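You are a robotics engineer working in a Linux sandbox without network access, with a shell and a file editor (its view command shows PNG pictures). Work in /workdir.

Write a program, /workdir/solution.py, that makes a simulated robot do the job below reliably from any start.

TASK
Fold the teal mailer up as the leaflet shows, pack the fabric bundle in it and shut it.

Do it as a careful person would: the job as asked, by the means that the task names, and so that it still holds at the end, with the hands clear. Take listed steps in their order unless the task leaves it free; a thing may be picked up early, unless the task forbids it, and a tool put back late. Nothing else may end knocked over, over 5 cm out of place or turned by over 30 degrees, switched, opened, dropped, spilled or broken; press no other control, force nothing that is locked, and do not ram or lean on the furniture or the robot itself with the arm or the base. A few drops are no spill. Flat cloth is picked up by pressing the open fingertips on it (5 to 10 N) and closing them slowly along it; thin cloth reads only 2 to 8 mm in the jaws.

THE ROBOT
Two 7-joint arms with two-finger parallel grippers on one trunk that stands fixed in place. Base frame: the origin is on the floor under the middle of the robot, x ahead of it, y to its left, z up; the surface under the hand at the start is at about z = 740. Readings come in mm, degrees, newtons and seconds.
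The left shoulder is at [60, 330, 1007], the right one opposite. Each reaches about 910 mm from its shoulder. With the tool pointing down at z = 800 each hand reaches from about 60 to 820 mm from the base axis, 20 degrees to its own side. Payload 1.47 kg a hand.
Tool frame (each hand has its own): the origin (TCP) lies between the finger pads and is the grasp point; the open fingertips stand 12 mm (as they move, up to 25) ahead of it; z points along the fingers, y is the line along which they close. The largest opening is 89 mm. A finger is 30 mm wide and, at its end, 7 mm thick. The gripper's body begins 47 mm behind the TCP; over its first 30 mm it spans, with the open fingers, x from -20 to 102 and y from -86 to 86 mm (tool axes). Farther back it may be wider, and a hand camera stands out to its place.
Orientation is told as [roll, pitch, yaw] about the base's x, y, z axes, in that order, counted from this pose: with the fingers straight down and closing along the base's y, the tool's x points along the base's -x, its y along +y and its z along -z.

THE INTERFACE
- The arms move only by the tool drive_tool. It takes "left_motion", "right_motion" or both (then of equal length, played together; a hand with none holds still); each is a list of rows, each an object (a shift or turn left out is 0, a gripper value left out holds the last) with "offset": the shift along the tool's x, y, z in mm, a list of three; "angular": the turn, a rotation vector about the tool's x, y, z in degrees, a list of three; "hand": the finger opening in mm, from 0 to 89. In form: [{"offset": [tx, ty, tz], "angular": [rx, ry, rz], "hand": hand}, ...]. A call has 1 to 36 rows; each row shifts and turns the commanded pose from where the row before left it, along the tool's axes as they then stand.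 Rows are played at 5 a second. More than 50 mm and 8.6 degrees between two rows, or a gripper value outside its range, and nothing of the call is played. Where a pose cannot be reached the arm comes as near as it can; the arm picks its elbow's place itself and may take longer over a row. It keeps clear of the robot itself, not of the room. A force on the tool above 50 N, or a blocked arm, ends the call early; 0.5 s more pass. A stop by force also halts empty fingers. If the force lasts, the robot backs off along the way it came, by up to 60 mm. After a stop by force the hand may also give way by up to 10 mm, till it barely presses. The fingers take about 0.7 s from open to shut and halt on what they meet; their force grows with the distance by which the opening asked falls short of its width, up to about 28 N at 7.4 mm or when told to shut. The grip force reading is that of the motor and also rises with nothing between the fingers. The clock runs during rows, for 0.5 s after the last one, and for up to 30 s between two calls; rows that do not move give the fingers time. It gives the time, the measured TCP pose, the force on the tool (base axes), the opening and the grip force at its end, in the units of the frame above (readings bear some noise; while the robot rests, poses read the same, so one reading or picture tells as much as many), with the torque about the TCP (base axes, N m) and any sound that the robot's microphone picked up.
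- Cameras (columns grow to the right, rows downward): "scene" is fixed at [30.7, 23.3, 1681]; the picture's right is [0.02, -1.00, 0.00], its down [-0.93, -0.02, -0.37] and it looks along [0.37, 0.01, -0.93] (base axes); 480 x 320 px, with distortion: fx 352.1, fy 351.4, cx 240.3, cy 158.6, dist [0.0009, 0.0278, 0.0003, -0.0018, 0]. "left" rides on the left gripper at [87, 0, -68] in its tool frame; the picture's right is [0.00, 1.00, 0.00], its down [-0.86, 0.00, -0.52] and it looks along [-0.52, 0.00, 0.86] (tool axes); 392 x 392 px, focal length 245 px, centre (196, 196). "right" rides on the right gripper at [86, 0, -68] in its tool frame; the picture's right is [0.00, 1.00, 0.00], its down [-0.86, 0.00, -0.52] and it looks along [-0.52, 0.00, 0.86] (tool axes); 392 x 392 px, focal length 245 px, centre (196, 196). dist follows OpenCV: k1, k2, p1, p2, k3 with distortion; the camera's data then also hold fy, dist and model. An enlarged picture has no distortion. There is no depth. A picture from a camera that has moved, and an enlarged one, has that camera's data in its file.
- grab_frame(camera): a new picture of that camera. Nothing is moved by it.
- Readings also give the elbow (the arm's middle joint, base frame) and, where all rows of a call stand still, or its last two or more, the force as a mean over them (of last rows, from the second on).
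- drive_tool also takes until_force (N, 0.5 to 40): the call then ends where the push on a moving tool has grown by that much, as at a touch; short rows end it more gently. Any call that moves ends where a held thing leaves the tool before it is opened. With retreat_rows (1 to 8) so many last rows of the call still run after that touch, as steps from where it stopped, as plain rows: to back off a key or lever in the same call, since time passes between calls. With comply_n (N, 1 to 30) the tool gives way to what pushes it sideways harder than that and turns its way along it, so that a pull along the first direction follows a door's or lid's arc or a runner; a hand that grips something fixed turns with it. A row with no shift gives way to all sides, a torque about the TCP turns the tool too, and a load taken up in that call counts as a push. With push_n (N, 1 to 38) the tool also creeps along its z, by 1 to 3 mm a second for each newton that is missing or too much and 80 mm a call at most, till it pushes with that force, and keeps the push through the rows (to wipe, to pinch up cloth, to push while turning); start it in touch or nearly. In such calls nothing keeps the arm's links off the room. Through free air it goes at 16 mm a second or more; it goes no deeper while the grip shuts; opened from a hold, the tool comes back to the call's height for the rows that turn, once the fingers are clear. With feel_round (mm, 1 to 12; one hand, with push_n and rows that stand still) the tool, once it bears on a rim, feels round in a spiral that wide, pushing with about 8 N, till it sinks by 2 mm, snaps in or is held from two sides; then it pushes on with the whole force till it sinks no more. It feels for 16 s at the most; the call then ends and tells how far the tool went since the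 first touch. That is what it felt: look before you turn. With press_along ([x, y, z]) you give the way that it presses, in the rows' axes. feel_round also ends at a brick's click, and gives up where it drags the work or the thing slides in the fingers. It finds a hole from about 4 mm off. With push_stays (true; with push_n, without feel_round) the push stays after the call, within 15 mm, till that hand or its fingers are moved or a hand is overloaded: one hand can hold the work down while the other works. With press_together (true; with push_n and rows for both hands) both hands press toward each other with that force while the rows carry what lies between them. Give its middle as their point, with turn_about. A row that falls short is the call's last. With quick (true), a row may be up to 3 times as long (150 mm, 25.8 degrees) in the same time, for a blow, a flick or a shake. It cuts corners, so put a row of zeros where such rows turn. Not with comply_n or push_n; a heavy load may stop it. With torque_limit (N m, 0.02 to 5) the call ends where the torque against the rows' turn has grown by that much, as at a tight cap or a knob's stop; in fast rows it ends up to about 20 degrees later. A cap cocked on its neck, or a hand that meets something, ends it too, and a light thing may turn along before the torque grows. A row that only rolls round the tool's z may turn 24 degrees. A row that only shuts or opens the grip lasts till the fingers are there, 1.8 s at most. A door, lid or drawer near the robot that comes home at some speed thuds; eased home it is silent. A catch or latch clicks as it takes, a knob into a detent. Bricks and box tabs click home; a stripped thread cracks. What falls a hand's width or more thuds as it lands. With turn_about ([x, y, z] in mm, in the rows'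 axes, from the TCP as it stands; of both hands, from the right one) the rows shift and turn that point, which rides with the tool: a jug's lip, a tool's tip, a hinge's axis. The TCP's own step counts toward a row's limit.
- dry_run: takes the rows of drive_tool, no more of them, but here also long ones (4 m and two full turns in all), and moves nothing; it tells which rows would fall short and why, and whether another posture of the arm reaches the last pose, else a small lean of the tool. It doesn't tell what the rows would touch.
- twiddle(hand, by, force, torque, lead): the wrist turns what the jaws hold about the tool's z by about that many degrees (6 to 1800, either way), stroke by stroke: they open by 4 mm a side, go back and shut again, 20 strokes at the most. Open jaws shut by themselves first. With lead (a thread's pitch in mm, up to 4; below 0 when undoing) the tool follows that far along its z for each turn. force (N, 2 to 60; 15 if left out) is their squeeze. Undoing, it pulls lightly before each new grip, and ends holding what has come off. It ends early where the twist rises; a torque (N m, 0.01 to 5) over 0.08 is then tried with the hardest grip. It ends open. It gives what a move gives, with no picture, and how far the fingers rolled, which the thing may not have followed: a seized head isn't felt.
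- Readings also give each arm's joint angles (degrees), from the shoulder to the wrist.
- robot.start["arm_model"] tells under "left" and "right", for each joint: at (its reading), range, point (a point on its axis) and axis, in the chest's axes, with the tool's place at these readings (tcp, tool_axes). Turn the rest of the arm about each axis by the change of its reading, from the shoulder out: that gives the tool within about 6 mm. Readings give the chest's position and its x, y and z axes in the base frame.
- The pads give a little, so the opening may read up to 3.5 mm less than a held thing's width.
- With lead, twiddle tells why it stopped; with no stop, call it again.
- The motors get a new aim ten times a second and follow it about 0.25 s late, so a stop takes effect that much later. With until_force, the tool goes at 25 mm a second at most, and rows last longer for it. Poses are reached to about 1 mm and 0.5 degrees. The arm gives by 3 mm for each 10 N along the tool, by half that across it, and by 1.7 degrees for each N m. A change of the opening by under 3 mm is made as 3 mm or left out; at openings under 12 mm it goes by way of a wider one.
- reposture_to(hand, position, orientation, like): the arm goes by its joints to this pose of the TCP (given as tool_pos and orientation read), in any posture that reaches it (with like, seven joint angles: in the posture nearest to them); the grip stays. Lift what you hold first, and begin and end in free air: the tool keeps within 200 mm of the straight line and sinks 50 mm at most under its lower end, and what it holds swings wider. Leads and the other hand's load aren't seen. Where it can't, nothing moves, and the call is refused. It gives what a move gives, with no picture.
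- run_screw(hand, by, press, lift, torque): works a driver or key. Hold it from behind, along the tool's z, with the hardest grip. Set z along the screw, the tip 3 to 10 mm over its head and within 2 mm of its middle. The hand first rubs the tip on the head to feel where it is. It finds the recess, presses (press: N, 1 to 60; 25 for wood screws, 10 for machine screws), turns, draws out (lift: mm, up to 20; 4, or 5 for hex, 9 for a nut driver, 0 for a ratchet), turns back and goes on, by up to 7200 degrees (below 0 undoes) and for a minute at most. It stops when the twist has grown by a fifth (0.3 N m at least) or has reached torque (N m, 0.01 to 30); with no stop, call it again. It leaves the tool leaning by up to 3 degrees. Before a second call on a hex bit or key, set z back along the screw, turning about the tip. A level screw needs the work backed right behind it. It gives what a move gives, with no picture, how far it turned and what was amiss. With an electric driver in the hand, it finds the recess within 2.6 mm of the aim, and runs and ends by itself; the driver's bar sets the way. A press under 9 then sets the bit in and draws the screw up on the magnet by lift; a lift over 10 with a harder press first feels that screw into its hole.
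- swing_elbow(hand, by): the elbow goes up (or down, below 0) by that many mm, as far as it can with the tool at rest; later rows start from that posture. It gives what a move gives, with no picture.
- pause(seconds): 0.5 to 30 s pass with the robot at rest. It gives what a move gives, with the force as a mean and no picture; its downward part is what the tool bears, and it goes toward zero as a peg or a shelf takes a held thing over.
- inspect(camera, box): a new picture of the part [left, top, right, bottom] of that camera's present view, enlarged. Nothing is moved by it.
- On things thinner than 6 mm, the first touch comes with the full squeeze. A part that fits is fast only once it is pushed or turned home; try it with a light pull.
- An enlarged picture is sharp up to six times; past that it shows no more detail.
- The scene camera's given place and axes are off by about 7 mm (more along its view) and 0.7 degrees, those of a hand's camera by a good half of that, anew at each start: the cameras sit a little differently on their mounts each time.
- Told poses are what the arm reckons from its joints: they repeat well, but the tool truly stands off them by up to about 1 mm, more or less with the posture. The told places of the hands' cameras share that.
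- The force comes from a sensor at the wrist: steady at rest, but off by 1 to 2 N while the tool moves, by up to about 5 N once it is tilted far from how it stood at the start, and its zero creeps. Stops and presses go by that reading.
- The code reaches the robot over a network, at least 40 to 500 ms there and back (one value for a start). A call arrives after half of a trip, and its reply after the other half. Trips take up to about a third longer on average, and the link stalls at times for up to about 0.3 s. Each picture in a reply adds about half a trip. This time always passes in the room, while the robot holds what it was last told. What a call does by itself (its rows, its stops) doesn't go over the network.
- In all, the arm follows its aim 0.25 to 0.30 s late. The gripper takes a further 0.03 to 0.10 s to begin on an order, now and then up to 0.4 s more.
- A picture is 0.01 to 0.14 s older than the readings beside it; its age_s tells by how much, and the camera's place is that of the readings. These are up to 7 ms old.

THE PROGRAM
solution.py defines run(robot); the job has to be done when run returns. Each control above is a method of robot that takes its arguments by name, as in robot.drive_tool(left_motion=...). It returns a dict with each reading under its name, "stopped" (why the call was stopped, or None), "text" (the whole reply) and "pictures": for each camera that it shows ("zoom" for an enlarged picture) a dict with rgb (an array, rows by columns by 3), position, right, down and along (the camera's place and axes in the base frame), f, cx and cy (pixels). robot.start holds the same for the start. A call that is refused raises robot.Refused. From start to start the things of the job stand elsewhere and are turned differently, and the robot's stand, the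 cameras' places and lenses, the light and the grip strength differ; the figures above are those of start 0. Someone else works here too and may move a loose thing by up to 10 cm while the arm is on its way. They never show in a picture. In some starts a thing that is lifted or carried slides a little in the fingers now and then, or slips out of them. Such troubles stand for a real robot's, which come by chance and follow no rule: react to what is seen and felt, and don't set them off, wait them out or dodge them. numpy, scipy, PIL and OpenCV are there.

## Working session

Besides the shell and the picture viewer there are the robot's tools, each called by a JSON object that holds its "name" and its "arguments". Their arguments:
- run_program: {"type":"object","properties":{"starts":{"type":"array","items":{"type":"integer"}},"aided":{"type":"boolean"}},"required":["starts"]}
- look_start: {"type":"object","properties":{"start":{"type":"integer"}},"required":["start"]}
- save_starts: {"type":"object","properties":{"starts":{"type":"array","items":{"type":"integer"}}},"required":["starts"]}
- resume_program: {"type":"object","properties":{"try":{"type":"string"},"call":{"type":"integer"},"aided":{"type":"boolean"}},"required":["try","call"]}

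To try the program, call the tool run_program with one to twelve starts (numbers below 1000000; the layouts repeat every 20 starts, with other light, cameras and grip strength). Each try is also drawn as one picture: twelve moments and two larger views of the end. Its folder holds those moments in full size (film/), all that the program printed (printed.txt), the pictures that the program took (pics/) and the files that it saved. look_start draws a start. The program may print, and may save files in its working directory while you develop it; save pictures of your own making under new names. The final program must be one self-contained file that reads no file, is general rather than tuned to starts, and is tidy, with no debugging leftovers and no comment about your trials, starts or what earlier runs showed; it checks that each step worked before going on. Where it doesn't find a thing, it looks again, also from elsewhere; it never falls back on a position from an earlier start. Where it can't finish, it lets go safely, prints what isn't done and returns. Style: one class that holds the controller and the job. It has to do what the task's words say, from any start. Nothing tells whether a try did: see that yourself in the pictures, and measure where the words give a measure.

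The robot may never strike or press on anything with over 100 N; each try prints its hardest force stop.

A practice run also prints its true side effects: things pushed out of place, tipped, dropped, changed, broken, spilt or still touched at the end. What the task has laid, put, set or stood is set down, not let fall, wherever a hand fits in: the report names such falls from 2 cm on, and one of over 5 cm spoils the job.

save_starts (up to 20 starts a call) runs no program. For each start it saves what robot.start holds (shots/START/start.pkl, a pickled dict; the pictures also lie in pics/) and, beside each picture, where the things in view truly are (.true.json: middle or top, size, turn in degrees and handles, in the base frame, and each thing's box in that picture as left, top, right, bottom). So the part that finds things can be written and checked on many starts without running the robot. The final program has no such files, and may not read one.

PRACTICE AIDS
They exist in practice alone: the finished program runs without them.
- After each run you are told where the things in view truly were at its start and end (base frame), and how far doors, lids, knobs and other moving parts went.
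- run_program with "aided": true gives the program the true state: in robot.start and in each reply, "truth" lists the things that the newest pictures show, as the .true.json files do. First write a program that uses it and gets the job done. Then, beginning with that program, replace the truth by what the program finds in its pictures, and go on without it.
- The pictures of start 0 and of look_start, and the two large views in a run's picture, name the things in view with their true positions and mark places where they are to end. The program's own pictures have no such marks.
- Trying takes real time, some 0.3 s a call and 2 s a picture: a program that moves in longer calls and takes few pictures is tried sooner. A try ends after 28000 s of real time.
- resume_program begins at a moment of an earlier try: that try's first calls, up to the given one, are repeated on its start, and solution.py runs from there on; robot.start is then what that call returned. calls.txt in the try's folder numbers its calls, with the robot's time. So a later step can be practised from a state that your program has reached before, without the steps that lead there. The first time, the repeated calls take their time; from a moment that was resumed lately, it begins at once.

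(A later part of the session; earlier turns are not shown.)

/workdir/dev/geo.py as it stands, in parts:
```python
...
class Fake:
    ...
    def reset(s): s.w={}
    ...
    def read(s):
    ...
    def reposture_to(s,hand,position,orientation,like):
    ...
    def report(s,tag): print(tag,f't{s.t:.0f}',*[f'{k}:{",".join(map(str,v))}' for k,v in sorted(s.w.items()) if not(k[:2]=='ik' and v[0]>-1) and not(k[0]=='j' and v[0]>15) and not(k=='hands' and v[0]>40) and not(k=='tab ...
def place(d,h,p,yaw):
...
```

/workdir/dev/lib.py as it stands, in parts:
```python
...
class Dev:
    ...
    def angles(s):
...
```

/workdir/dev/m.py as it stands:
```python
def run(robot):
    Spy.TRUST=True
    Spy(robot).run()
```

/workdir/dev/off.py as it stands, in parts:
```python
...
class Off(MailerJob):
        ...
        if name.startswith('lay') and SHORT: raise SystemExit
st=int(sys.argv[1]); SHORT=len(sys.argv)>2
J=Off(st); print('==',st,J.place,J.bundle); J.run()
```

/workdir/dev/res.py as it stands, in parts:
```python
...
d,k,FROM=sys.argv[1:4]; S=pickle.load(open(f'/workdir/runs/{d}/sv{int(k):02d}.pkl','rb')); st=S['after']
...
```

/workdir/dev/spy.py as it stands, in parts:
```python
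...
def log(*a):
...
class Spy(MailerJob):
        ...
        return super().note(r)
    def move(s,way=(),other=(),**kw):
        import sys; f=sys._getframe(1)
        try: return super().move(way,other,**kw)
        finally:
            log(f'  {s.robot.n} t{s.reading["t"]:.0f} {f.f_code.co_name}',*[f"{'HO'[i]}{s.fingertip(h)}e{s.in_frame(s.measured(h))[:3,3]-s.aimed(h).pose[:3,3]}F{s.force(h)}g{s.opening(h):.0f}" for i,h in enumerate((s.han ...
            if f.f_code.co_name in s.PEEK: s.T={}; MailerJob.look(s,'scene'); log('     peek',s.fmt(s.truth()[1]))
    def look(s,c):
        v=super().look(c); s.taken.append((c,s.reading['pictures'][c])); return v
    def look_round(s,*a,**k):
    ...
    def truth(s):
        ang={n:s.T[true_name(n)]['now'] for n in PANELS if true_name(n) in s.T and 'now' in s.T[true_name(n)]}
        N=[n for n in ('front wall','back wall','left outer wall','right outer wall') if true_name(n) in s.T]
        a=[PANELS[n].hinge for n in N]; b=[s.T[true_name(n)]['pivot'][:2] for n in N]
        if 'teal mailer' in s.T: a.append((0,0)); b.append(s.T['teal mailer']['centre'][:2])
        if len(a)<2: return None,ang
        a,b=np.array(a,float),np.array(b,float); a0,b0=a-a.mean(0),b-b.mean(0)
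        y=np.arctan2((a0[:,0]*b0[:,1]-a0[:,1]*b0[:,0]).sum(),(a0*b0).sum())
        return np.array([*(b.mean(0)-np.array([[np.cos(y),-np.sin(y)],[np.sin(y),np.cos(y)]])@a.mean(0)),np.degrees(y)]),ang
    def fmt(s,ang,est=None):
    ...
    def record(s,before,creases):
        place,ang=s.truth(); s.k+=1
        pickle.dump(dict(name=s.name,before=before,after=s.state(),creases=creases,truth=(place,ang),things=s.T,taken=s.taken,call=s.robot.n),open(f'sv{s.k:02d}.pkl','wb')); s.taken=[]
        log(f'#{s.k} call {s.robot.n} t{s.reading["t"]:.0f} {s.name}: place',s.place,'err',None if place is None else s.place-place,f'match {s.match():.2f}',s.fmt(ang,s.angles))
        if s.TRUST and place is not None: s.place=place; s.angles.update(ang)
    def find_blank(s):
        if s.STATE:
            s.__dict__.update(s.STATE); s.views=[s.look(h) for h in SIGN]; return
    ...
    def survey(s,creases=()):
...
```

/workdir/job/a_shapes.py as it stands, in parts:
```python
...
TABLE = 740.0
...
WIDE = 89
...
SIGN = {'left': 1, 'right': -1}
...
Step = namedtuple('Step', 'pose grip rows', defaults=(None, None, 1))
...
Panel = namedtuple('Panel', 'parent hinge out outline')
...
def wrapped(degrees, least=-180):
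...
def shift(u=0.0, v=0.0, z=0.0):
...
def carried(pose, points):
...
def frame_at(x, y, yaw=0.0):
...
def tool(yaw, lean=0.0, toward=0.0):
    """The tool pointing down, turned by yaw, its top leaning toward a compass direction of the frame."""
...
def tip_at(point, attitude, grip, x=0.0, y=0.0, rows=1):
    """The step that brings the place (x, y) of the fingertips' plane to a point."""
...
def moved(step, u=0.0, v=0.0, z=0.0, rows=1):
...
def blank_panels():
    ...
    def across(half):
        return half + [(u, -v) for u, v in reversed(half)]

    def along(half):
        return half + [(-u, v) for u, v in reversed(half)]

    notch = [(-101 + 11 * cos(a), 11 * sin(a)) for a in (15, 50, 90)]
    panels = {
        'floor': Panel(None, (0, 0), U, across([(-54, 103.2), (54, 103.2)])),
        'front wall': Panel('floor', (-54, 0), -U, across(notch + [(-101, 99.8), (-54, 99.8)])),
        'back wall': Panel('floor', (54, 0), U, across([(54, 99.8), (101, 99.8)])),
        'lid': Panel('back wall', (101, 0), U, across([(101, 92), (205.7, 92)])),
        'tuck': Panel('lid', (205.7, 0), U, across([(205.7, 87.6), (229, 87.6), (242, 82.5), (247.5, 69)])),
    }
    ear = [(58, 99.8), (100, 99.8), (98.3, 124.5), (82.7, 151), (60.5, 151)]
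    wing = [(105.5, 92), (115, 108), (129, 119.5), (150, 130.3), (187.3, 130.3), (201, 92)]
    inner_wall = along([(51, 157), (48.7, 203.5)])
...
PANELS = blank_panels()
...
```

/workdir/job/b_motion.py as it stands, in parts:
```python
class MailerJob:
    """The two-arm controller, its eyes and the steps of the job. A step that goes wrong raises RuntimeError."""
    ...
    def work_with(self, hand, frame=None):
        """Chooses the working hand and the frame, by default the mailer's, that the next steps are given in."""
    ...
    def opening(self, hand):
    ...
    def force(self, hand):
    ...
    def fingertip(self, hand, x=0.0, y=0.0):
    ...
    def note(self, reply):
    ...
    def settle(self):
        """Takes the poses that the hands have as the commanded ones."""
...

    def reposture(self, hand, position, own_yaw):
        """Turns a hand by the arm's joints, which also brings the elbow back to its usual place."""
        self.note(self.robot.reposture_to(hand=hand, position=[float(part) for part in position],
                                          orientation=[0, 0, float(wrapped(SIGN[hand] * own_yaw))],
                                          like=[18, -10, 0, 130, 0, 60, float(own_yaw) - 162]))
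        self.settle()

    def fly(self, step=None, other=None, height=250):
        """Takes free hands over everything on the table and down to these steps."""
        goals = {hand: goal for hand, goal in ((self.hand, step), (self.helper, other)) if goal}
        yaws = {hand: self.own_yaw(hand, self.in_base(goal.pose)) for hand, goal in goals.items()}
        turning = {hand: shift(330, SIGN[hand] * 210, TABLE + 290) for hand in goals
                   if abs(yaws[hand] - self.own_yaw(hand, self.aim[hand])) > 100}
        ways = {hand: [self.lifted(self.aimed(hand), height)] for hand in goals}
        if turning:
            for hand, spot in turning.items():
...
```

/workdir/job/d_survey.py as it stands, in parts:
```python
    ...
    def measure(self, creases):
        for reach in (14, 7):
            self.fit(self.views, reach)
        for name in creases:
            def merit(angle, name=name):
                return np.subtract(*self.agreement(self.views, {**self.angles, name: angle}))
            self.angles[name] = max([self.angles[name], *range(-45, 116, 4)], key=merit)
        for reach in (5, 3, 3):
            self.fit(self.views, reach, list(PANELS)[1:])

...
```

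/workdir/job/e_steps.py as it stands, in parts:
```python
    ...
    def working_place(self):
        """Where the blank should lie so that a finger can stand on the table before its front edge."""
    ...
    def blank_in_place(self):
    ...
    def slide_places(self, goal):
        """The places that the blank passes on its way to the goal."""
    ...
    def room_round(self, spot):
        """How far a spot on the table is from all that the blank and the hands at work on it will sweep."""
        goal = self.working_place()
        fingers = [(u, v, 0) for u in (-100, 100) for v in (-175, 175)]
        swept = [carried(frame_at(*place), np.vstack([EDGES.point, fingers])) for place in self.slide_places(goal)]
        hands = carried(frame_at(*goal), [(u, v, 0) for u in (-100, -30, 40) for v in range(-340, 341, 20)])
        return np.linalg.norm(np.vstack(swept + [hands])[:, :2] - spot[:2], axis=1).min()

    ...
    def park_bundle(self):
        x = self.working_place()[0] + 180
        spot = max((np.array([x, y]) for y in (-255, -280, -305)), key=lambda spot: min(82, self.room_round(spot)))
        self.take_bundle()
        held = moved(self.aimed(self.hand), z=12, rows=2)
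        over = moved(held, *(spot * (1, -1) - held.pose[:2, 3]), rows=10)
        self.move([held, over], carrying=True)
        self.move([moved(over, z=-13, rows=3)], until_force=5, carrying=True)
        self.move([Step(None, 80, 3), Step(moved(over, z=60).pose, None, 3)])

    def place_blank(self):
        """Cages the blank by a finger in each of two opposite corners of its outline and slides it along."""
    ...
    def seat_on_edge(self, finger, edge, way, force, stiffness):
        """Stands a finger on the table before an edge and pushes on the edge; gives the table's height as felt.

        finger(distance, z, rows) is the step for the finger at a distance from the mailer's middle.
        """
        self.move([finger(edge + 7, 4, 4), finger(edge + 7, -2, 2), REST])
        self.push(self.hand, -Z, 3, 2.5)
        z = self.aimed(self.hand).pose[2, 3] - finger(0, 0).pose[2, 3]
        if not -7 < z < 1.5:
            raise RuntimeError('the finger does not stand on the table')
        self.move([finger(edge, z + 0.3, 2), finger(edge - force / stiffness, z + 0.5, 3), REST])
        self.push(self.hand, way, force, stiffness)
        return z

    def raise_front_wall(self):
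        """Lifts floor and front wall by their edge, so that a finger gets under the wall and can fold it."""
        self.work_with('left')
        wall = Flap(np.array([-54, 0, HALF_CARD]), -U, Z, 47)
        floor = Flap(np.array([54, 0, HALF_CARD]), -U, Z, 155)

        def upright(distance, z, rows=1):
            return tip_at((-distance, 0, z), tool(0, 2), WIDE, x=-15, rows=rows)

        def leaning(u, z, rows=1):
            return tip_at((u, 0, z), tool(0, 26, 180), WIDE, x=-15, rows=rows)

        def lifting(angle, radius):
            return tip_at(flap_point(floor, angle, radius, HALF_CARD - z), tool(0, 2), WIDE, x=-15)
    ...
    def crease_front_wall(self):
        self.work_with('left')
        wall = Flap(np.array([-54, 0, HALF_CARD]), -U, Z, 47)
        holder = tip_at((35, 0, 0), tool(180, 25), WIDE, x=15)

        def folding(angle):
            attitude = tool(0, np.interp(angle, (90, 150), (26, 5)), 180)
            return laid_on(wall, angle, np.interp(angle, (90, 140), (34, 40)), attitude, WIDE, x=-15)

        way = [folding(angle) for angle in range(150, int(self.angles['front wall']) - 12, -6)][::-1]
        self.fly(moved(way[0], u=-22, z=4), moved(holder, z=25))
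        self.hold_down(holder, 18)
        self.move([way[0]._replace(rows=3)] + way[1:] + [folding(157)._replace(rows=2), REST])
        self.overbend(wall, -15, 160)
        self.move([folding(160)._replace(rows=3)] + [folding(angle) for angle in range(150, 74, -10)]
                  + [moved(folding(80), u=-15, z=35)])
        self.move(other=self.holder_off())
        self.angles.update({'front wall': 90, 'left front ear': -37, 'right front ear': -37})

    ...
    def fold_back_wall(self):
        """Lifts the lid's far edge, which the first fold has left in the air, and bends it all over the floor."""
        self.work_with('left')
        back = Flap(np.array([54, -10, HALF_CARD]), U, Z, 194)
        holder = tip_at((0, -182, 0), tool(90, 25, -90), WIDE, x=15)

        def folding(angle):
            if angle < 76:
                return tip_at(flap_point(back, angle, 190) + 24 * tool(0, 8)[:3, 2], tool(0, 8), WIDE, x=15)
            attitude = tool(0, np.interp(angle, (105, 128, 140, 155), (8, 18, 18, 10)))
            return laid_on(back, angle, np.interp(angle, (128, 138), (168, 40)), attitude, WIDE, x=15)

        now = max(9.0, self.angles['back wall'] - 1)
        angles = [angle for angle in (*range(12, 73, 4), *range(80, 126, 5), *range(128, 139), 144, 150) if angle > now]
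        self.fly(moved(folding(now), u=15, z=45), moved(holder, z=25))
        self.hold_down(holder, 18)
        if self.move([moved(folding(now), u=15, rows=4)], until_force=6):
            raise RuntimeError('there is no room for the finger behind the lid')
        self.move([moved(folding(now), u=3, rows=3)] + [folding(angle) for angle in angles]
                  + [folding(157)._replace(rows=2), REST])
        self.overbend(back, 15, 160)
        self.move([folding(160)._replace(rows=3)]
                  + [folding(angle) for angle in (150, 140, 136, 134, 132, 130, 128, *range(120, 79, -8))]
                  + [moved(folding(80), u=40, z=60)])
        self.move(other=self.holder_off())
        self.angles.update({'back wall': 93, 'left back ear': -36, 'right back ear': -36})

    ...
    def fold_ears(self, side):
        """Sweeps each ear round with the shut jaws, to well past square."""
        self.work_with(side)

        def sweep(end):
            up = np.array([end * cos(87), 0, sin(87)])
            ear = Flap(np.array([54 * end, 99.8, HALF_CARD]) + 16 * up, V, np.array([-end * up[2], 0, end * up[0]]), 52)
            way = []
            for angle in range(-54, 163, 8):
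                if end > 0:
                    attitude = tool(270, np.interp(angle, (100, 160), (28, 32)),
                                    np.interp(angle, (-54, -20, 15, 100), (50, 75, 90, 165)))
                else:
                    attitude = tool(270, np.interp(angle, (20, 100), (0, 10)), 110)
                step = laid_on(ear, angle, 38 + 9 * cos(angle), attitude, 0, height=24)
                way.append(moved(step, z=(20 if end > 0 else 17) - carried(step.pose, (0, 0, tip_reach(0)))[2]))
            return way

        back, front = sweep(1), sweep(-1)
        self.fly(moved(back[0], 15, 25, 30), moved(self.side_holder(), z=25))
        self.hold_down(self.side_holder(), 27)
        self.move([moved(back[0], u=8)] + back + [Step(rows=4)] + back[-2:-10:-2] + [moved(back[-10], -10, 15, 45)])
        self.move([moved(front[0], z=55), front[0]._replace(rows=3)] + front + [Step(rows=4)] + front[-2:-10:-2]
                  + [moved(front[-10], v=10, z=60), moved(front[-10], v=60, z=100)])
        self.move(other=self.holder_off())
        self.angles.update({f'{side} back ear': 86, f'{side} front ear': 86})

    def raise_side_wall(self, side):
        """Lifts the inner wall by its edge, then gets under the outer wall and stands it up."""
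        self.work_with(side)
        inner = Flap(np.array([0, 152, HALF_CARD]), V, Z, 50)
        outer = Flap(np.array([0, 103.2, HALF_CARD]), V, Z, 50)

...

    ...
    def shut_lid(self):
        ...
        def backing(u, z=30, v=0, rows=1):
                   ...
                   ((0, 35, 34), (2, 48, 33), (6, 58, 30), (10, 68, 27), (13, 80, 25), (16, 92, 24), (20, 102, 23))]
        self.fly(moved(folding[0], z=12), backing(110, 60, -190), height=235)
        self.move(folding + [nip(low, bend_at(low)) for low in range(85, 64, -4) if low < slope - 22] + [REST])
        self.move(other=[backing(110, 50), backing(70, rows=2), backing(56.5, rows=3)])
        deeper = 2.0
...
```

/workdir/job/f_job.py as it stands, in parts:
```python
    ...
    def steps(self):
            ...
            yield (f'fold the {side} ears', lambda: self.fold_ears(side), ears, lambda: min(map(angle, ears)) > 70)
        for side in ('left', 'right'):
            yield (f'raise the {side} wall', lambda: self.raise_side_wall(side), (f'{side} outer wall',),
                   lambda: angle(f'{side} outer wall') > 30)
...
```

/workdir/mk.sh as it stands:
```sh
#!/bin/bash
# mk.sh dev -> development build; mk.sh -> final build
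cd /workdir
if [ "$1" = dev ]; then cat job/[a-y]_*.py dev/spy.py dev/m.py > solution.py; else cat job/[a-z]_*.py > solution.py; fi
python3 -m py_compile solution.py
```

```bash
cd /workdir; python3 - <<'E'
p='dev/spy.py'; s=open(p).read()
a=s.index("    def move(s"); b=s.index("    def look(s,c)")
s=s[:a]+'''    CHUNK=99
    def move(s,way=(),other=(),**kw):
        import sys; name=sys._getframe(1).f_code.co_name; peek=name in s.PEEK
        n=s.CHUNK if peek and not other else 999
        for part in ([way[i:i+n] for i in range(0,len(way),n)] if len(way)>n else [way]):
            try: r=super().move(part,other,**kw)
            finally:
                log(f'  {s.robot.n} {name[:9]}',*[f"{'HO'[i]}{s.fingertip(h)}F{s.force(h)}g{s.opening(h):.0f}" for i,h in enumerate((s.hand,s.helper))])
                if peek:
                    s.T={}; MailerJob.look(s,'scene'); pl,ang=s.truth()
                    log('     peek',s.fmt(ang),'tilt',s.T.get('teal mailer',{}).get('tilt'),None if pl is None else pl-s.place,*([np.round(s.reading[h+'_joint angles']).astype(int) for h in (s.hand,s.helper)] if s.JOINTS else []))
                    if s.SHOTS: [MailerJob.look(s,h) for h in SIGN]
        return r
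    JOINTS=False; SHOTS=False
'''+s[b:]
open(p,'w').write(s)
E
python3 dev/res.py 055_start12 10 'roll the left wall in' "Spy.TRUST=True; Spy.PEEK=('roll_side_wall',); Spy.CHUNK=2; Spy.JOINTS=True; Spy.SHOTS=True; Spy.UNTIL=Spy.FROM; Spy.carry_out=lambda s,n,a,c,d: (a(),s.survey(c))"
```

```text
try 055_start12 call 165
```

{"name": "resume_program", "arguments": {"try": "055_start12", "call": 165, "aided": true}}

```text
start 12: the program ran to its end; ended at 456 s after 85 calls; force stops 0; side effects: none; picture: runs/056_start12/film.png
truly, at the start (base frame, mm): teal mailer middle [353.0, 68.0, 741.0], turned -62.0 degrees; fabric bundle middle [438.0, -305.0, 755.0], turned -49.0 degrees; teal mailer inside top [356.0, 70.0, 743.0], turned -62.0 degrees; teal mailer lid middle [488.0, 139.0, 741.0], turned to -0.0 degrees (shut 90.0, open 0.0); teal mailer back wall middle [421.0, 104.0, 741.0], turned to -0.0 degrees (shut 90.0, open 0.0); teal mailer left lid wing middle [439.0, 236.0, 741.0], turned to 0.0 degrees (shut 90.0, open 0.0); teal mailer left back ear middle [363.0, 212.0, 741.0], turned to 0.0 degrees (shut 90.0, open 0.0); teal mailer tuck flap middle [553.0, 173.0, 741.0], turned to -0.0 degrees (shut 90.0, open 0.0); teal mailer left outer wall middle [294.0, 180.0, 741.0], turned to 0.0 degrees (shut 90.0, open 0.0); teal mailer left wall top middle [281.0, 204.0, 741.0], turned to 0.0 degrees (shut 90.0, open 0.0); teal mailer right lid wing middle [540.0, 44.0, 741.0], turned to 0.0 degrees (shut 90.0, open 0.0); teal mailer left inner wall middle [269.0, 227.0, 741.0], turned to 0.0 degrees (shut 90.0, open 0.0); teal mailer right back ear middle [477.0, -6.0, 741.0], turned to 0.0 degrees (shut 90.0, open 0.0);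 teal mailer front wall middle [284.0, 32.0, 741.0], turned to 0.0 degrees (shut 90.0, open 0.0); teal mailer left front ear middle [228.0, 142.0, 741.0], turned to -0.0 degrees (shut 90.0, open 0.0); teal mailer right inner wall middle [436.0, -92.0, 741.0], turned to 0.0 degrees (shut 90.0, open 0.0)
truly, at the end (base frame, mm): teal mailer middle [313.0, 1.0, 741.0], turned -89.0 degrees; fabric bundle middle [537.0, -254.0, 755.0], turned -49.0 degrees; teal mailer inside top [317.0, 1.0, 743.0], turned -89.0 degrees; teal mailer left lid wing middle [375.0, 110.0, 842.0], turned to 0.1 degrees (shut 90.0, open 0.0); teal mailer right front ear middle [278.0, -103.0, 768.0], turned to 82.2 degrees (shut 90.0, open 0.0); teal mailer front wall middle [254.0, 0.0, 764.0], turned to 79.3 degrees (shut 90.0, open 0.0); teal mailer right back ear middle [347.0, -102.0, 766.0], turned to 81.3 degrees (shut 90.0, open 0.0); teal mailer lid middle [376.0, 2.0, 841.0], turned to 1.1 degrees (shut 90.0, open 0.0); teal mailer right lid wing middle [377.0, -107.0, 842.0], turned to 0.1 degrees (shut 90.0, open 0.0); teal mailer left front ear middle [240.0, 119.0, 761.0], turned to -34.9 degrees (shut 90.0, open 0.0); teal mailer back wall middle [369.0, 2.0, 765.0], turned to 83.9 degrees (shut 90.0, open 0.0); teal mailer right outer wall middle [314.0, -126.0, 742.0], turned to 0.1 degrees (shut 90.0, open 0.0); teal mailer left outer wall middle [311.0, 128.0, 742.0], turned to 0.2 degrees (shut 90.0, open 0.0); teal mailer left back ear middle [380.0, 121.0, 762.0], turned to -33.2 degrees (shut 90.0, open 0.0); teal mailer left wall top middle [311.0, 155.0, 742.0], turned to 0.2 degrees (shut 90.0, open 0.0); teal mailer tuck flap middle [382.0, 2.0, 913.0], turned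 to 1.0 degrees (shut 90.0, open 0.0)
truly, parts that move: teal mailer lid turns from 90 (shut) to 0 (open) degrees: -0 at the start, -3.9 to 5.5 on the way, 1.1 at the end; teal mailer back wall turns from 90 (shut) to 0 (open) degrees: -0 at the start, -0 to 158.9 on the way, 83.9 at the end; teal mailer left lid wing turns from 90 (shut) to 0 (open) degrees: 0 at the start, 0 to 0.1 on the way, 0.1 at the end; teal mailer left back ear turns from 90 (shut) to 0 (open) degrees: 0 at the start, -62 to 0.7 on the way, -33.2 at the end; teal mailer tuck flap turns from 90 (shut) to 0 (open) degrees: -0 at the start, -0 to 1.2 on the way, 1 at the end; teal mailer left outer wall turns from 90 (shut) to 0 (open) degrees: 0 at the start, 0 to 1.5 on the way, 0.2 at the end; teal mailer left wall top turns from 90 (shut) to 0 (open) degrees: 0 at the start, 0 to 0.2 on the way, 0.2 at the end; teal mailer right lid wing turns from 90 (shut) to 0 (open) degrees: 0 at the start, 0 to 0.2 on the way, 0.1 at the end
Not done: roll the left wall in, and all that follows it (the fingers meet nothing to push on).
```

```bash
cd /workdir; sed -n '128,132p;143,146p;162,167p' runs/055_start12/calls.txt | tr '\n' ';'; echo; wc -l runs/056_start12/calls.txt; head -3 runs/056_start12/calls.txt; sed -n '126,134p;160,168p' runs/056_start12/calls.txt | tr '\n' ';'; echo; head -12 runs/056_start12/log.txt | cut -c1-250; cat runs/056_start12/printed.txt | head
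```

```text
128 287.8 s drive_tool;129 288.0 s grab_frame;130 288.4 s grab_frame;131 295.8 s drive_tool;132 301.5 s reposture_to;143 341.4 s drive_tool;144 341.6 s grab_frame;145 342.0 s grab_frame;146 352.7 s drive_tool;162 386.8 s drive_tool;163 387.7 s drive_tool;164 388.0 s grab_frame;165 388.3 s grab_frame;166 394.2 s drive_tool;167 400.0 s reposture_to;
250 runs/056_start12/calls.txt
1 1.2 s reposture_to
2 3.3 s reposture_to
3 3.6 s grab_frame
126 284.2 s drive_tool;127 286.8 s drive_tool;128 287.8 s drive_tool;129 288.0 s grab_frame;130 288.4 s grab_frame;131 295.8 s drive_tool;132 301.5 s reposture_to;133 301.7 s reposture_to;134 304.9 s drive_tool;160 373.6 s drive_tool;161 375.4 s drive_tool;162 376.4 s drive_tool;163 377.4 s drive_tool;164 377.6 s grab_frame;165 378.0 s grab_frame;166 378.3 s grab_frame;167 378.7 s grab_frame;168 380.9 s drive_tool;
  168 fly H[ 17.1 203.6 265.8]F[0.3 0.1 0.3]g0 O[  13.  -217.9  265.4]F[-0.4  0.  -0.6]g8
  171 fly H[-21.5 209.9  46.6]F[ 0.2 -0.1  0.2]g54 O[-18.8 -40.4  25.1]F[-0.8  0.4 -0.2]g0
  172 hold_down H[-21.7 209.8  46.9]F[ 0.1 -0.2 -0.2]g54 O[-14.6 -37.7   3.1]F[-5.  -9.1 27.7]g0
  173 nudge H[-21.6 209.9  46.8]F[ 0.3 -0.4 -0.1]g54 O[-14.5 -37.7   3.3]F[-2.3 -1.8 23. ]g0
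  174 nudge H[-21.6 209.9  46.8]F[ 0.2 -0.3  0.1]g54 O[-14.5 -37.8   3.3]F[-1.3 -1.7 24.3]g0
  175 roll_side H[-21.3 180.6  57.3]F[ 0.4  0.2 -0.1]g54 O[-14.5 -37.8   3.3]F[-1.1 -1.2 23.6]g0
     peek FW=79 BW=84 LFE=-35 LBE=-33 RFE=82 RBE=81 tilt 0 [-1.  -1.7 -0. ] [  39  -30  -22  175   17   28 -151] [  40    4   11  157    4    7 -124]
  179 roll_side H[-21.1 155.9  69.3]F[0.5 0.4 0. ]g54 O[-14.5 -37.7   3.3]F[-1.3 -1.6 23.9]g0
     peek FW=79 BW=84 LFE=-35 LBE=-33 RFE=82 RBE=81 tilt 0 [-1.  -1.7 -0. ] [  42  -30  -19  172   18   29 -147] [  40    4   10  157    4    7 -124]
  183 roll_side H[-19.9 130.7  74.8]F[-0.  -0.1  0.2]g54 O[-14.5 -37.7   3.3]F[-1.2 -1.7 23.9]g0
     peek FW=79 BW=84 LFE=-35 LBE=-33 RFE=82 RBE=81 tilt 0 [-1.  -1.7 -0. ] [  46  -28  -18  170   20   28 -146] [  40    4   10  157    4    7 -124]
  187 roll_side H[-19.  105.1  70. ]F[ 0.   0.  -0.2]g54 O[-14.4 -37.7   3.3]F[-1.8 -1.5 24.1]g0
Not done: roll the left wall in, and all that follows it (the fingers meet nothing to push on).
```

```bash
cd /workdir; paste <(head -165 runs/055_start12/calls.txt) <(head -165 runs/056_start12/calls.txt) | awk '$2!=$6' | head -5; sed -n '/^#8 /,/^#9 /p' runs/055_start12/log.txt | cut -c1-190; sed -n '131,136p' runs/055_start12/calls.txt
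```

```text
133 307.2 s reposture_to	133 301.7 s reposture_to
134 309.9 s drive_tool	134 304.9 s drive_tool
135 312.3 s drive_tool	135 307.2 s drive_tool
136 313.7 s drive_tool	136 308.7 s drive_tool
137 322.8 s drive_tool	137 316.7 s drive_tool
#8 call 130 t288 fold the right ears: place [312.5   1.2   0.5] err [ 0.5 -0.9  0. ] match 0.75 FW=79 L=1(+11) T=1(+6) LFE=-35(+3) LW=0(-11) LWT=0(-3) RFE=82 RBE=81 RW=0(-5) RWT=0(-3)
  131 t296 fly H[ 19.6 208.4 277.1]e[-0.3  0.7 -0.5]F[ 0.1 -0.1 -0.2]g88 O[  15.5 -212.1  278.2]e[-0.7  0.1  0.4]F[-1.   0.5 -1. ]g89
  134 t310 fly H[120.8 129.7  49.9]e[ 0.8  0.4 -0.1]F[ 0.1 -0.3  0.2]g0 O[-17.9 -41.   24.6]e[-0.9 -0.9 -0.4]F[-0.5  0.5 -0.6]g0
  135 t312 hold_down H[119.9 129.5  50.8]e[-0.9 -0.3  0.9]F[ 0.2 -0.2  0.1]g0 O[-14.9 -36.7   3.2]e[ 1.2  1.7 10.4]F[-5.3 -9.5 26.4]g0
  136 t314 nudge H[120.  129.6  50.7]e[-0.8 -0.2  0.8]F[ 0.2 -0.4  0.3]g0 O[-14.9 -36.6   3.3]e[ 3.4  5.8 10.7]F[-1.9 -1.9 23.8]g0
  138 t325 fold_ears H[  6.  131.3  65.3]e[-0.9  0.1  0.2]F[ 0.1 -0.  -0.5]g0 O[-14.8 -36.4   3.3]e[ 3.5  6.  10.7]F[-1.4 -2.1 24.1]g0
  140 t336 fold_ears H[-18.2 176.4 116.7]e[-1.4  0.4 -0.4]F[ 0.7 -0.   0. ]g0 O[-14.8 -36.3   3.3]e[ 3.5  6.1 10.7]F[-1.3 -1.6 23.6]g0
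  141 t338 fold_ears H[-18.  176.1 116.6]e[-1.1  0.  -0.4]F[ 0.3 -0.2 -0.2]g0 O[-16.7 -39.9  24.8]e[ 0.2 -0.1  0.3]F[-0.4 -0.3 -0.6]g8
  142 t340 fly H[ 18.5 124.7 248.1]e[-1.5 -0.2  0.3]F[ 0.1  0.  -0.1]g89 O[ -59.4 -125.   248.1]e[ 0.6 -0.   0.3]F[-0.3  0.1 -0.7]g89
  143 t341 look_round H[ 18.4 124.7 248.1]e[-0.1  0.   0. ]F[0.2 0.  0. ]g89 O[ -59.3 -124.9  248.1]e[0.1 0.1 0. ]F[-0.4  0.1 -0.7]g89
#9 call 145 t341 fold the left ears: place [314.2   4.1   0.4] err [ 0.2 -0.9 -0.2] match 0.92 LFE=83 LBE=81 LWT=0(-3) RFE=82(-3) RBE=81(+4)
131 295.8 s drive_tool
132 301.5 s reposture_to
133 307.2 s reposture_to
134 309.9 s drive_tool
135 312.3 s drive_tool
136 313.7 s drive_tool
```

```bash
cd /workdir; sed -n '13,44p' runs/056_start12/log.txt | sed 's/FW=.*tilt//' | cut -c1-150; python3 -c "
import pickle;S=pickle.load(open('shots/1/start.pkl','rb'));print(S['arm_model']['left']['range'])"
```

```text
     peek  0 [-1.  -1.7 -0. ] [  52  -23  -18  168   23   24 -147] [  40    4   10  157    4    7 -124]
  191 roll_side H[-17.7  85.8  57.9]F[ 0.   0.  -0.1]g51 O[-14.4 -37.6   3.3]F[-1.2 -1.4 24.2]g0
     peek  0 [-1.  -1.7 -0. ] [  59  -17  -20  166   30   19 -151] [  40    4   11  157    4    7 -124]
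  195 roll_side H[-17.5  83.2  51.3]F[-0.1  0.   0.3]g54 O[-14.4 -37.7   3.3]F[-1.4 -1.6 24.6]g0
     peek  0 [-1.  -1.7 -0. ] [  62  -15  -21  166   33   18 -153] [  40    4   10  157    4    7 -124]
  199 roll_side H[-17.   81.9  37.2]F[-0.1 -0.1  0. ]g54 O[-14.4 -37.6   3.3]F[-1.  -1.1 23.9]g0
     peek  0 [-1.  -1.7 -0. ] [  62  -10  -19  164   29   17 -152] [  40    4   10  157    4    7 -124]
  203 roll_side H[-13.7  83.5  25.3]F[-0.1 -0.5  0. ]g48 O[-14.4 -37.5   3.3]F[-1.2 -1.8 23.9]g0
     peek  0 [-1.  -1.7 -0. ] [  57   -6  -14  160   12   21 -142] [  40    4   10  157    4    7 -124]
  207 roll_side H[-11.8  85.2  21.2]F[-0.3  0.1  0.2]g43 O[-14.4 -37.6   3.3]F[-1.1 -1.5 24.2]g0
     peek  0 [-1.  -1.7 -0. ] [  56   -4  -13  158    6   23 -138] [  40    4   10  157    4    7 -124]
  211 roll_side H[-9.8 89.3 12.1]F[ 0.   0.  -0.1]g31 O[-14.4 -37.5   3.3]F[-1.3 -1.5 24.1]g0
     peek  0 [-1.  -1.7 -0. ] [  55   -1  -12  156    0   25 -135] [  40    4   11  157    4    7 -124]
  215 roll_side H[-10.4  95.3  12.9]F[-0.2 -0.2  0.1]g22 O[-14.4 -37.5   3.3]F[-1.3 -1.  24.1]g0
     peek  0 [-1.  -1.7 -0. ] [  55   -2  -12  157   -1   26 -136] [  40    4   10  157    4    7 -124]
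  219 roll_side H[-10.4  99.3  16.9]F[-0.3  0.   0. ]g14 O[-14.4 -37.5   3.3]F[-0.8 -1.4 24.4]g0
     peek  0 [-1.  -1.7 -0. ] [  55   -3  -12  157   -2   26 -136] [  40    4   11  157    4    7 -124]
  223 roll_side H[-10.2 101.   20. ]F[-0.2  0.2 -0.1]g6 O[-14.4 -37.5   3.3]F[-0.8 -1.6 24. ]g0
     peek  0 [-1.  -1.7 -0. ] [  54   -4  -12  157   -2   27 -136] [  40    4   11  157    4    7 -124]
  227 roll_side H[-10.4 100.9  20.1]F[ 0.   0.1 -0.2]g6 O[-14.4 -37.4   3.3]F[-1.  -1.3 24. ]g0
     peek  0 [-1.  -1.7 -0. ] [  54   -4  -12  157   -2   27 -135] [  40    4   10  157    4    7 -124]
  231 roll_side H[-10.9 100.9  70.1]F[-0.2 -0.1 -0.6]g30 O[-14.4 -37.4   3.3]F[-1.1 -1.8 23.8]g0
     peek  0 [-1.  -1.7 -0. ] [  53  -14  -11  156   -4   38 -134] [  40    4   11  157    4    7 -124]
  235 roll_side H[-13.   98.6  60.7]F[-0.1 -0.1 -0.1]g0 O[-14.3 -37.4   3.3]F[-0.9 -1.3 24. ]g0
     peek  0 [-1.  -1.7 -0. ] [  54  -12  -11  156   -4   36 -133] [  40    4   11  157    4    7 -124]
  239 roll_side H[-13.   99.   42.1]F[-0.2 -0.1  0. ]g0 O[-14.3 -37.4   3.3]F[-0.9 -1.1 24. ]g0
     peek  0 [-1.  -1.5 -0. ] [  54   -8  -11  157   -3   32 -134] [  40    4   10  157    4    7 -124]
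  243 nudge H[-13.1  98.8  38.2]F[-0.3  0.   0. ]g0 O[-14.3 -37.4   3.3]F[-0.9 -1.2 24. ]g0
  244 nudge H[-12.6  99.   33.5]F[-0.  -0.1  0. ]g0 O[-14.3 -37.4   3.3]F[-0.9 -1.3 24. ]g0
  245 nudge H[-12.5  98.8  29.7]F[ 0.1 -0.  -0.3]g0 O[-14.3 -37.4   3.3]F[-1.  -1.1 24.2]g0
  246 nudge H[-12.9  98.8  26.2]F[-0.3 -0.3 -0.1]g0 O[-14.3 -37.3   3.3]F[-1.  -1.2 23.9]g0
  247 nudge H[-13.   98.8  22.1]F[ 0.3 -0.   0. ]g0 O[-14.3 -37.3   3.3]F[-0.9 -1.2 24. ]g0
[[-175.0, 175.0], [-116.0, 118.0], [-175.0, 175.0], [-3.0, 181.0], [-175.0, 175.0], [-95.0, 178.0], [-175.0, 175.0]]
```

```bash
cd /workdir; grep -n -A14 "^def fly" dev/lib.py | cut -c1-200;  grep -n -A5 "^def turn_way" dev/lib.py | cut -c1-200; grep -c reposture runs/053*/calls.txt runs/055*/calls.txt; awk '$4=="reposture_to"{printf "%.1f ", $2-p} {p=$2}' runs/055_start*/calls.txt
```

```text
290:def fly(d,F,top=240,**to):
291-    "to: hand=(pose, yaw): up, over (turning at the hand's own side) and down to the pose"
292-    ways={}
293-    for h,(w,yaw) in to.items():
294-        p=d.cmd[h][0]; y0=cur_yaw(d,h); y1=F.yaw+yaw; z=max(p[2],F.o[2]+top); way=[(A(p[0],p[1],z),rpy(0,0,y0))]
295-        if abs(y1-y0)>40:
296-            q=F.p(10,200*SG[h],0); q[2]=z; n=int(abs(y1-y0)//80)+1; way+=[(q,None)]+[(q,rpy(0,0,y0+(y1-y0)*i/n)) for i in range(1,n+1)]
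297-        ways[h]=way+[(A(w[0][0],w[0][1],z),w[1],w[2]),w]
298-    d.go(step=48,ang=8.4,**ways)
299:def fly(d,F,top=240,**to):
300-    "to: hand=(pose, yaw): up, over (turning at the hand's own side) and down to the pose"
301-    turn=[h for h in to if abs(F.yaw+to[h][1]-cur_yaw(d,h))>60]; z=F.o[2]+top
302-    if turn:
303-        d.go(step=48,**{h:[(A(*d.cmd[h][0][:2],max(d.cmd[h][0][2],z)),None),(F.p(10,210*SG[h],290),rpy(0,0,cur_yaw(d,h)))] for h in turn})
304-        for h in turn:
305-            y=F.yaw+to[h][1]; r=d.r.reposture_to(hand=h,position=F.p(10,210*SG[h],290).tolist(),orientation=[0,0,(y+180)%360-180],like=[18,-10,0,130,0,60,-162+abs(y)]); d.note(r); d.sync(h)
306-            print('reposture',h,r['t'],r.get(h+'_joint angles'))
307-    ways={}
308-    for h,(w,yaw) in to.items():
309-        p=d.cmd[h][0]; ways[h]=[(A(p[0],p[1],max(p[2],z)),None),(A(w[0][0],w[0][1],z),w[1],w[2]),w]
310-    d.go(step=48,ang=8.4,**ways)
311-
312-SHOW=['']
313-def _angles(s):
100:def turn_way(d,h,P,yaw0,yaw1,g=None):
101-    n=max(1,int(abs(yaw1-yaw0)//80)+1); p0=d.cmd[h][0]
102-    return [(p0+(np.array(P)-p0)*i/n,rpy(0,0,yaw0+(yaw1-yaw0)*i/n),g) for i in range(1,n+1)]
103-def cur_yaw(d,h):
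104-    y=to_rpy(d.cmd[h][1])[2]
105-    return (y+35)%360-35 if h=='left' else -((-y+35)%360-35)
runs/053_start15/calls.txt:11
runs/055_start0/calls.txt:8
runs/055_start12/calls.txt:12
runs/055_start2/calls.txt:10
2.0 2.2 4.6 4.6 5.4 5.8 4.9 5.3 -476.7 2.1 4.3 4.5 4.1 4.1 5.0 3.9 4.4 5.7 5.7 5.8 -486.0 2.2 4.4 4.4 3.5 2.9 4.0 5.6 5.2 5.0 
```

```bash
cd /workdir; python3 - <<'E'
import json,glob
for st in range(20):
    T={t['name']:t for f in glob.glob(f'shots/{st}/pics/*.true.json') for t in json.load(open(f))['things']}
    l=T.get('leaflet',{}); m=T['teal mailer']; b=T['fabric bundle']
    print(st,[int(x) for x in m['centre'][:2]],int(m['yaw']+90),'B',[int(x) for x in b['centre'][:2]],int(b['yaw']),'L',[int(x) for x in l.get('centre',[])],[int(x) for x in l.get('size',[])],l.get('yaw'),l.get('tilt'),[n for n in T if not n.startswith('teal') and n not in('leaflet','fabric bundle')])
E
```

```text
0 [299, 100] -2 B [391, -175] -163 L [744, 90, 873] [420, 193, 265] -95.0 0 []
1 [352, 102] -1 B [412, -163] 81 L [] [] None None []
2 [419, 33] 101 B [565, -135] -44 L [] [] None None []
3 [351, 117] -34 B [409, -164] 4 L [714, 35, 873] [420, 193, 265] -104.0 0 []
4 [326, 35] -1 B [427, -255] -76 L [] [] None None []
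5 [333, 139] -10 B [367, -167] 56 L [738, 133, 873] [420, 193, 265] -82.0 0 []
6 [442, 117] 0 B [401, -162] 103 L [] [] None None []
7 [320, 79] 7 B [471, -246] -4 L [734, 186, 873] [420, 193, 265] -72.0 0 []
8 [331, 24] 24 B [541, -98] 131 L [] [] None None []
9 [334, 140] 18 B [457, -162] -6 L [] [] None None []
10 [294, 185] -11 B [368, -117] 174 L [] [] None None []
11 [336, 136] -14 B [509, -288] -32 L [713, 170, 873] [420, 193, 265] -81.0 0 []
12 [353, 68] 28 B [438, -305] -49 L [] [] None None []
13 [366, 114] 28 B [477, -174] -153 L [] [] None None []
14 [391, 93] -3 B [498, -133] 166 L [] [] None None []
15 [398, 80] -2 B [529, -235] 160 L [] [] None None []
16 [328, 89] -11 B [381, -181] 26 L [] [] None None []
17 [344, 84] -13 B [563, -152] -169 L [] [] None None []
18 [338, -8] -17 B [490, -317] 32 L [] [] None None []
19 [361, 239] -36 B [351, -84] -120 L [] [] None None []
```

```bash
cd /workdir
python3 - <<'E'
p='job/a_shapes.py'; s=open(p).read()
s=s.replace("'floor': Panel(None, (0, 0), U,","'floor': Panel(None, (54, 0), -U,"); open(p,'w').write(s)
p='job/d_survey.py'; s=open(p).read()
s=s.replace("list(PANELS)[1:])","list(PANELS))"); open(p,'w').write(s)
p='job/b_motion.py'; s=open(p).read()
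old=s[s.index("    def reposture("):s.index("    def fly(")]
new='''    def reposture(self, hand, position, own_yaw):
        """Turns a hand by the arm's joints, which also brings the elbow back to its usual place."""
        for further in (0, 20, 40, 60, 80):
            try:
                self.note(self.robot.reposture_to(
                    hand=hand, position=(position + further * np.array([1, SIGN[hand] / 2, 0])).tolist(),
                    orientation=[0, 0, float(wrapped(SIGN[hand] * own_yaw))],
                    like=[18, -10, 0, 130, 0, 60, float(own_yaw) - 162]))
            except self.robot.Refused:
                continue
            self.settle()
            return
        raise RuntimeError(f'the {hand} hand finds no way to turn')

'''
s=s.replace(old,new); open(p,'w').write(s)
p='job/e_steps.py'; s=open(p).read()
s=s.replace('''        x = self.working_place()[0] + 180
        spot = max((np.array([x, y]) for y''','''        spot = max((np.array([520, y]) for y''')
s=s.replace("        hands = carried(frame_at(*goal), [(u, v, 0)","        hands = carried(frame_at(*self.box_place()), [(u, v, 0)")
s=s.replace("self.angles.update({'front wall': 90, 'left front ear'","self.angles.update({'floor': 10, 'front wall': 90, 'left front ear'")
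s=s.replace("self.angles.update({'back wall': 93,","self.angles.update({'floor': 0, 'back wall': 92,")
s=s.replace('''        """Lifts floor and front wall by their edge, so that a finger gets under the wall and can fold it."""
''','''        """Lifts floor and front wall by their edge, so that a finger gets under the wall and can fold it."""
        if not self.blank_in_place():
            self.place_blank()
            self.survey()
''')
s=s.replace('''            raise RuntimeError('the finger does not stand on the table')''','''            raise RuntimeError('the finger does not stand on the table')''')
s=s.replace('''    def raise_side_wall(self, side):''','''    def box_place(self):
        """Far enough out for the arms to work at the mailer's sides."""
        return np.array([min(self.table_edge + 160, 365), 0, 0])

    def square_walls(self):
        """Presses front and back wall upright, which lowers the ears, and carries the mailer out between them."""
        self.work_with('left', frame_at(0, 0))

        def clamp(place, u, z=36, rows=1):
            steps = tip_at((-u, 0, z), tool(0, 20, 180), WIDE, x=-15), tip_at((u, 0, z), tool(180, 34), WIDE, x=-15)
            return [Step(shift(z=-TABLE) @ frame_at(*place) @ step.pose, WIDE, rows) for step in steps]

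        front, back = clamp(self.place, 80, 50)
        self.fly(front, moved(back, u=25))
        way = [clamp(self.place, 66, rows=3), clamp(self.place, 52, rows=5)]
        way += [clamp(place, 52) for place in self.slide_places(self.box_place())]
        way += [clamp(self.box_place(), 66, rows=4), clamp(self.box_place(), 80, 50)]
        self.move(*zip(*way))
        self.move(other=[moved(way[-1][1], u=10, v=-150, z=30)])
        self.place = self.box_place()
        self.angles.update({'front wall': 89, 'back wall': 89})

    def walls_square(self):
        upright = min(self.angles['front wall'], self.angles['back wall']) > 84
        return upright and np.linalg.norm((self.place - self.box_place())[:2]) < 30

    def raise_side_wall(self, side):''')
s=s.replace("self.angles.update({f'{side} back ear': 86, f'{side} front ear': 86})","self.angles.update({f'{side} back ear': 83, f'{side} front ear': 83, 'front wall': 81, 'back wall': 84})")
s=s.replace("backing(110, 60, -190)","backing(90, 60, -190)").replace("backing(110, 50)","backing(90, 50)")
open(p,'w').write(s)
p='job/f_job.py'; s=open(p).read()
s=s.replace("        for side in ('left', 'right'):\n            yield (f'raise","        yield 'square the walls', self.square_walls, (), self.walls_square\n        for side in ('left', 'right'):\n            yield (f'raise")
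open(p,'w').write(s)
p='dev/spy.py'; s=open(p).read()
s=s.replace("        N=[n for n in (","        if 'teal mailer' in s.T: ang['floor']=s.T['teal mailer'].get('tilt',0)\n        N=[n for n in (")
s=s.replace("        if s.TRUST and place is not None: s.place=place; s.angles.update(ang)","        if s.TRUST and place is not None:\n            s.angles.update(ang)\n            if np.abs(s.place-place).max()>3: s.place=place")
open(p,'w').write(s)
E
cat > dev/m.py <<'E'
def run(robot):
    Spy.TRUST=True; Spy.PEEK=('roll_side_wall','square_walls'); Spy.CHUNK=2
    Spy.UNTIL='roll the right wall in'
    carry=Spy.carry_out
    def once(s,n,a,c,d):
        if not n.startswith('roll'): return carry(s,n,a,c,d)
        a(); s.survey(c)
        if not d(): raise RuntimeError('roll')
    Spy.carry_out=once
    Spy(robot).run()
E
./mk.sh dev; cat > /tmp/t.py <<'E'
import re
s=open('/workdir/dev/off.py').read().split("st=int(sys.argv")[0]; exec(s); SHORT=False
J=Off(12); J.place=np.array([305.,5,1]); J.angles.update({'front wall':80,'back wall':84,**{f'{a} {b} ear':82 for a in SIGN for b in ('front','back')}})
for hand in SIGN: J.reposture(hand,(400,SIGN[hand]*230,TABLE+260),0)
J.look_round(); J.robot.reset(); J.square_walls(); J.robot.report('sq'); J.look_round(); J.robot.report('look')
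E
python3 /tmp/t.py
```

```text
sq t25 table:25,r,camera
look t29
```

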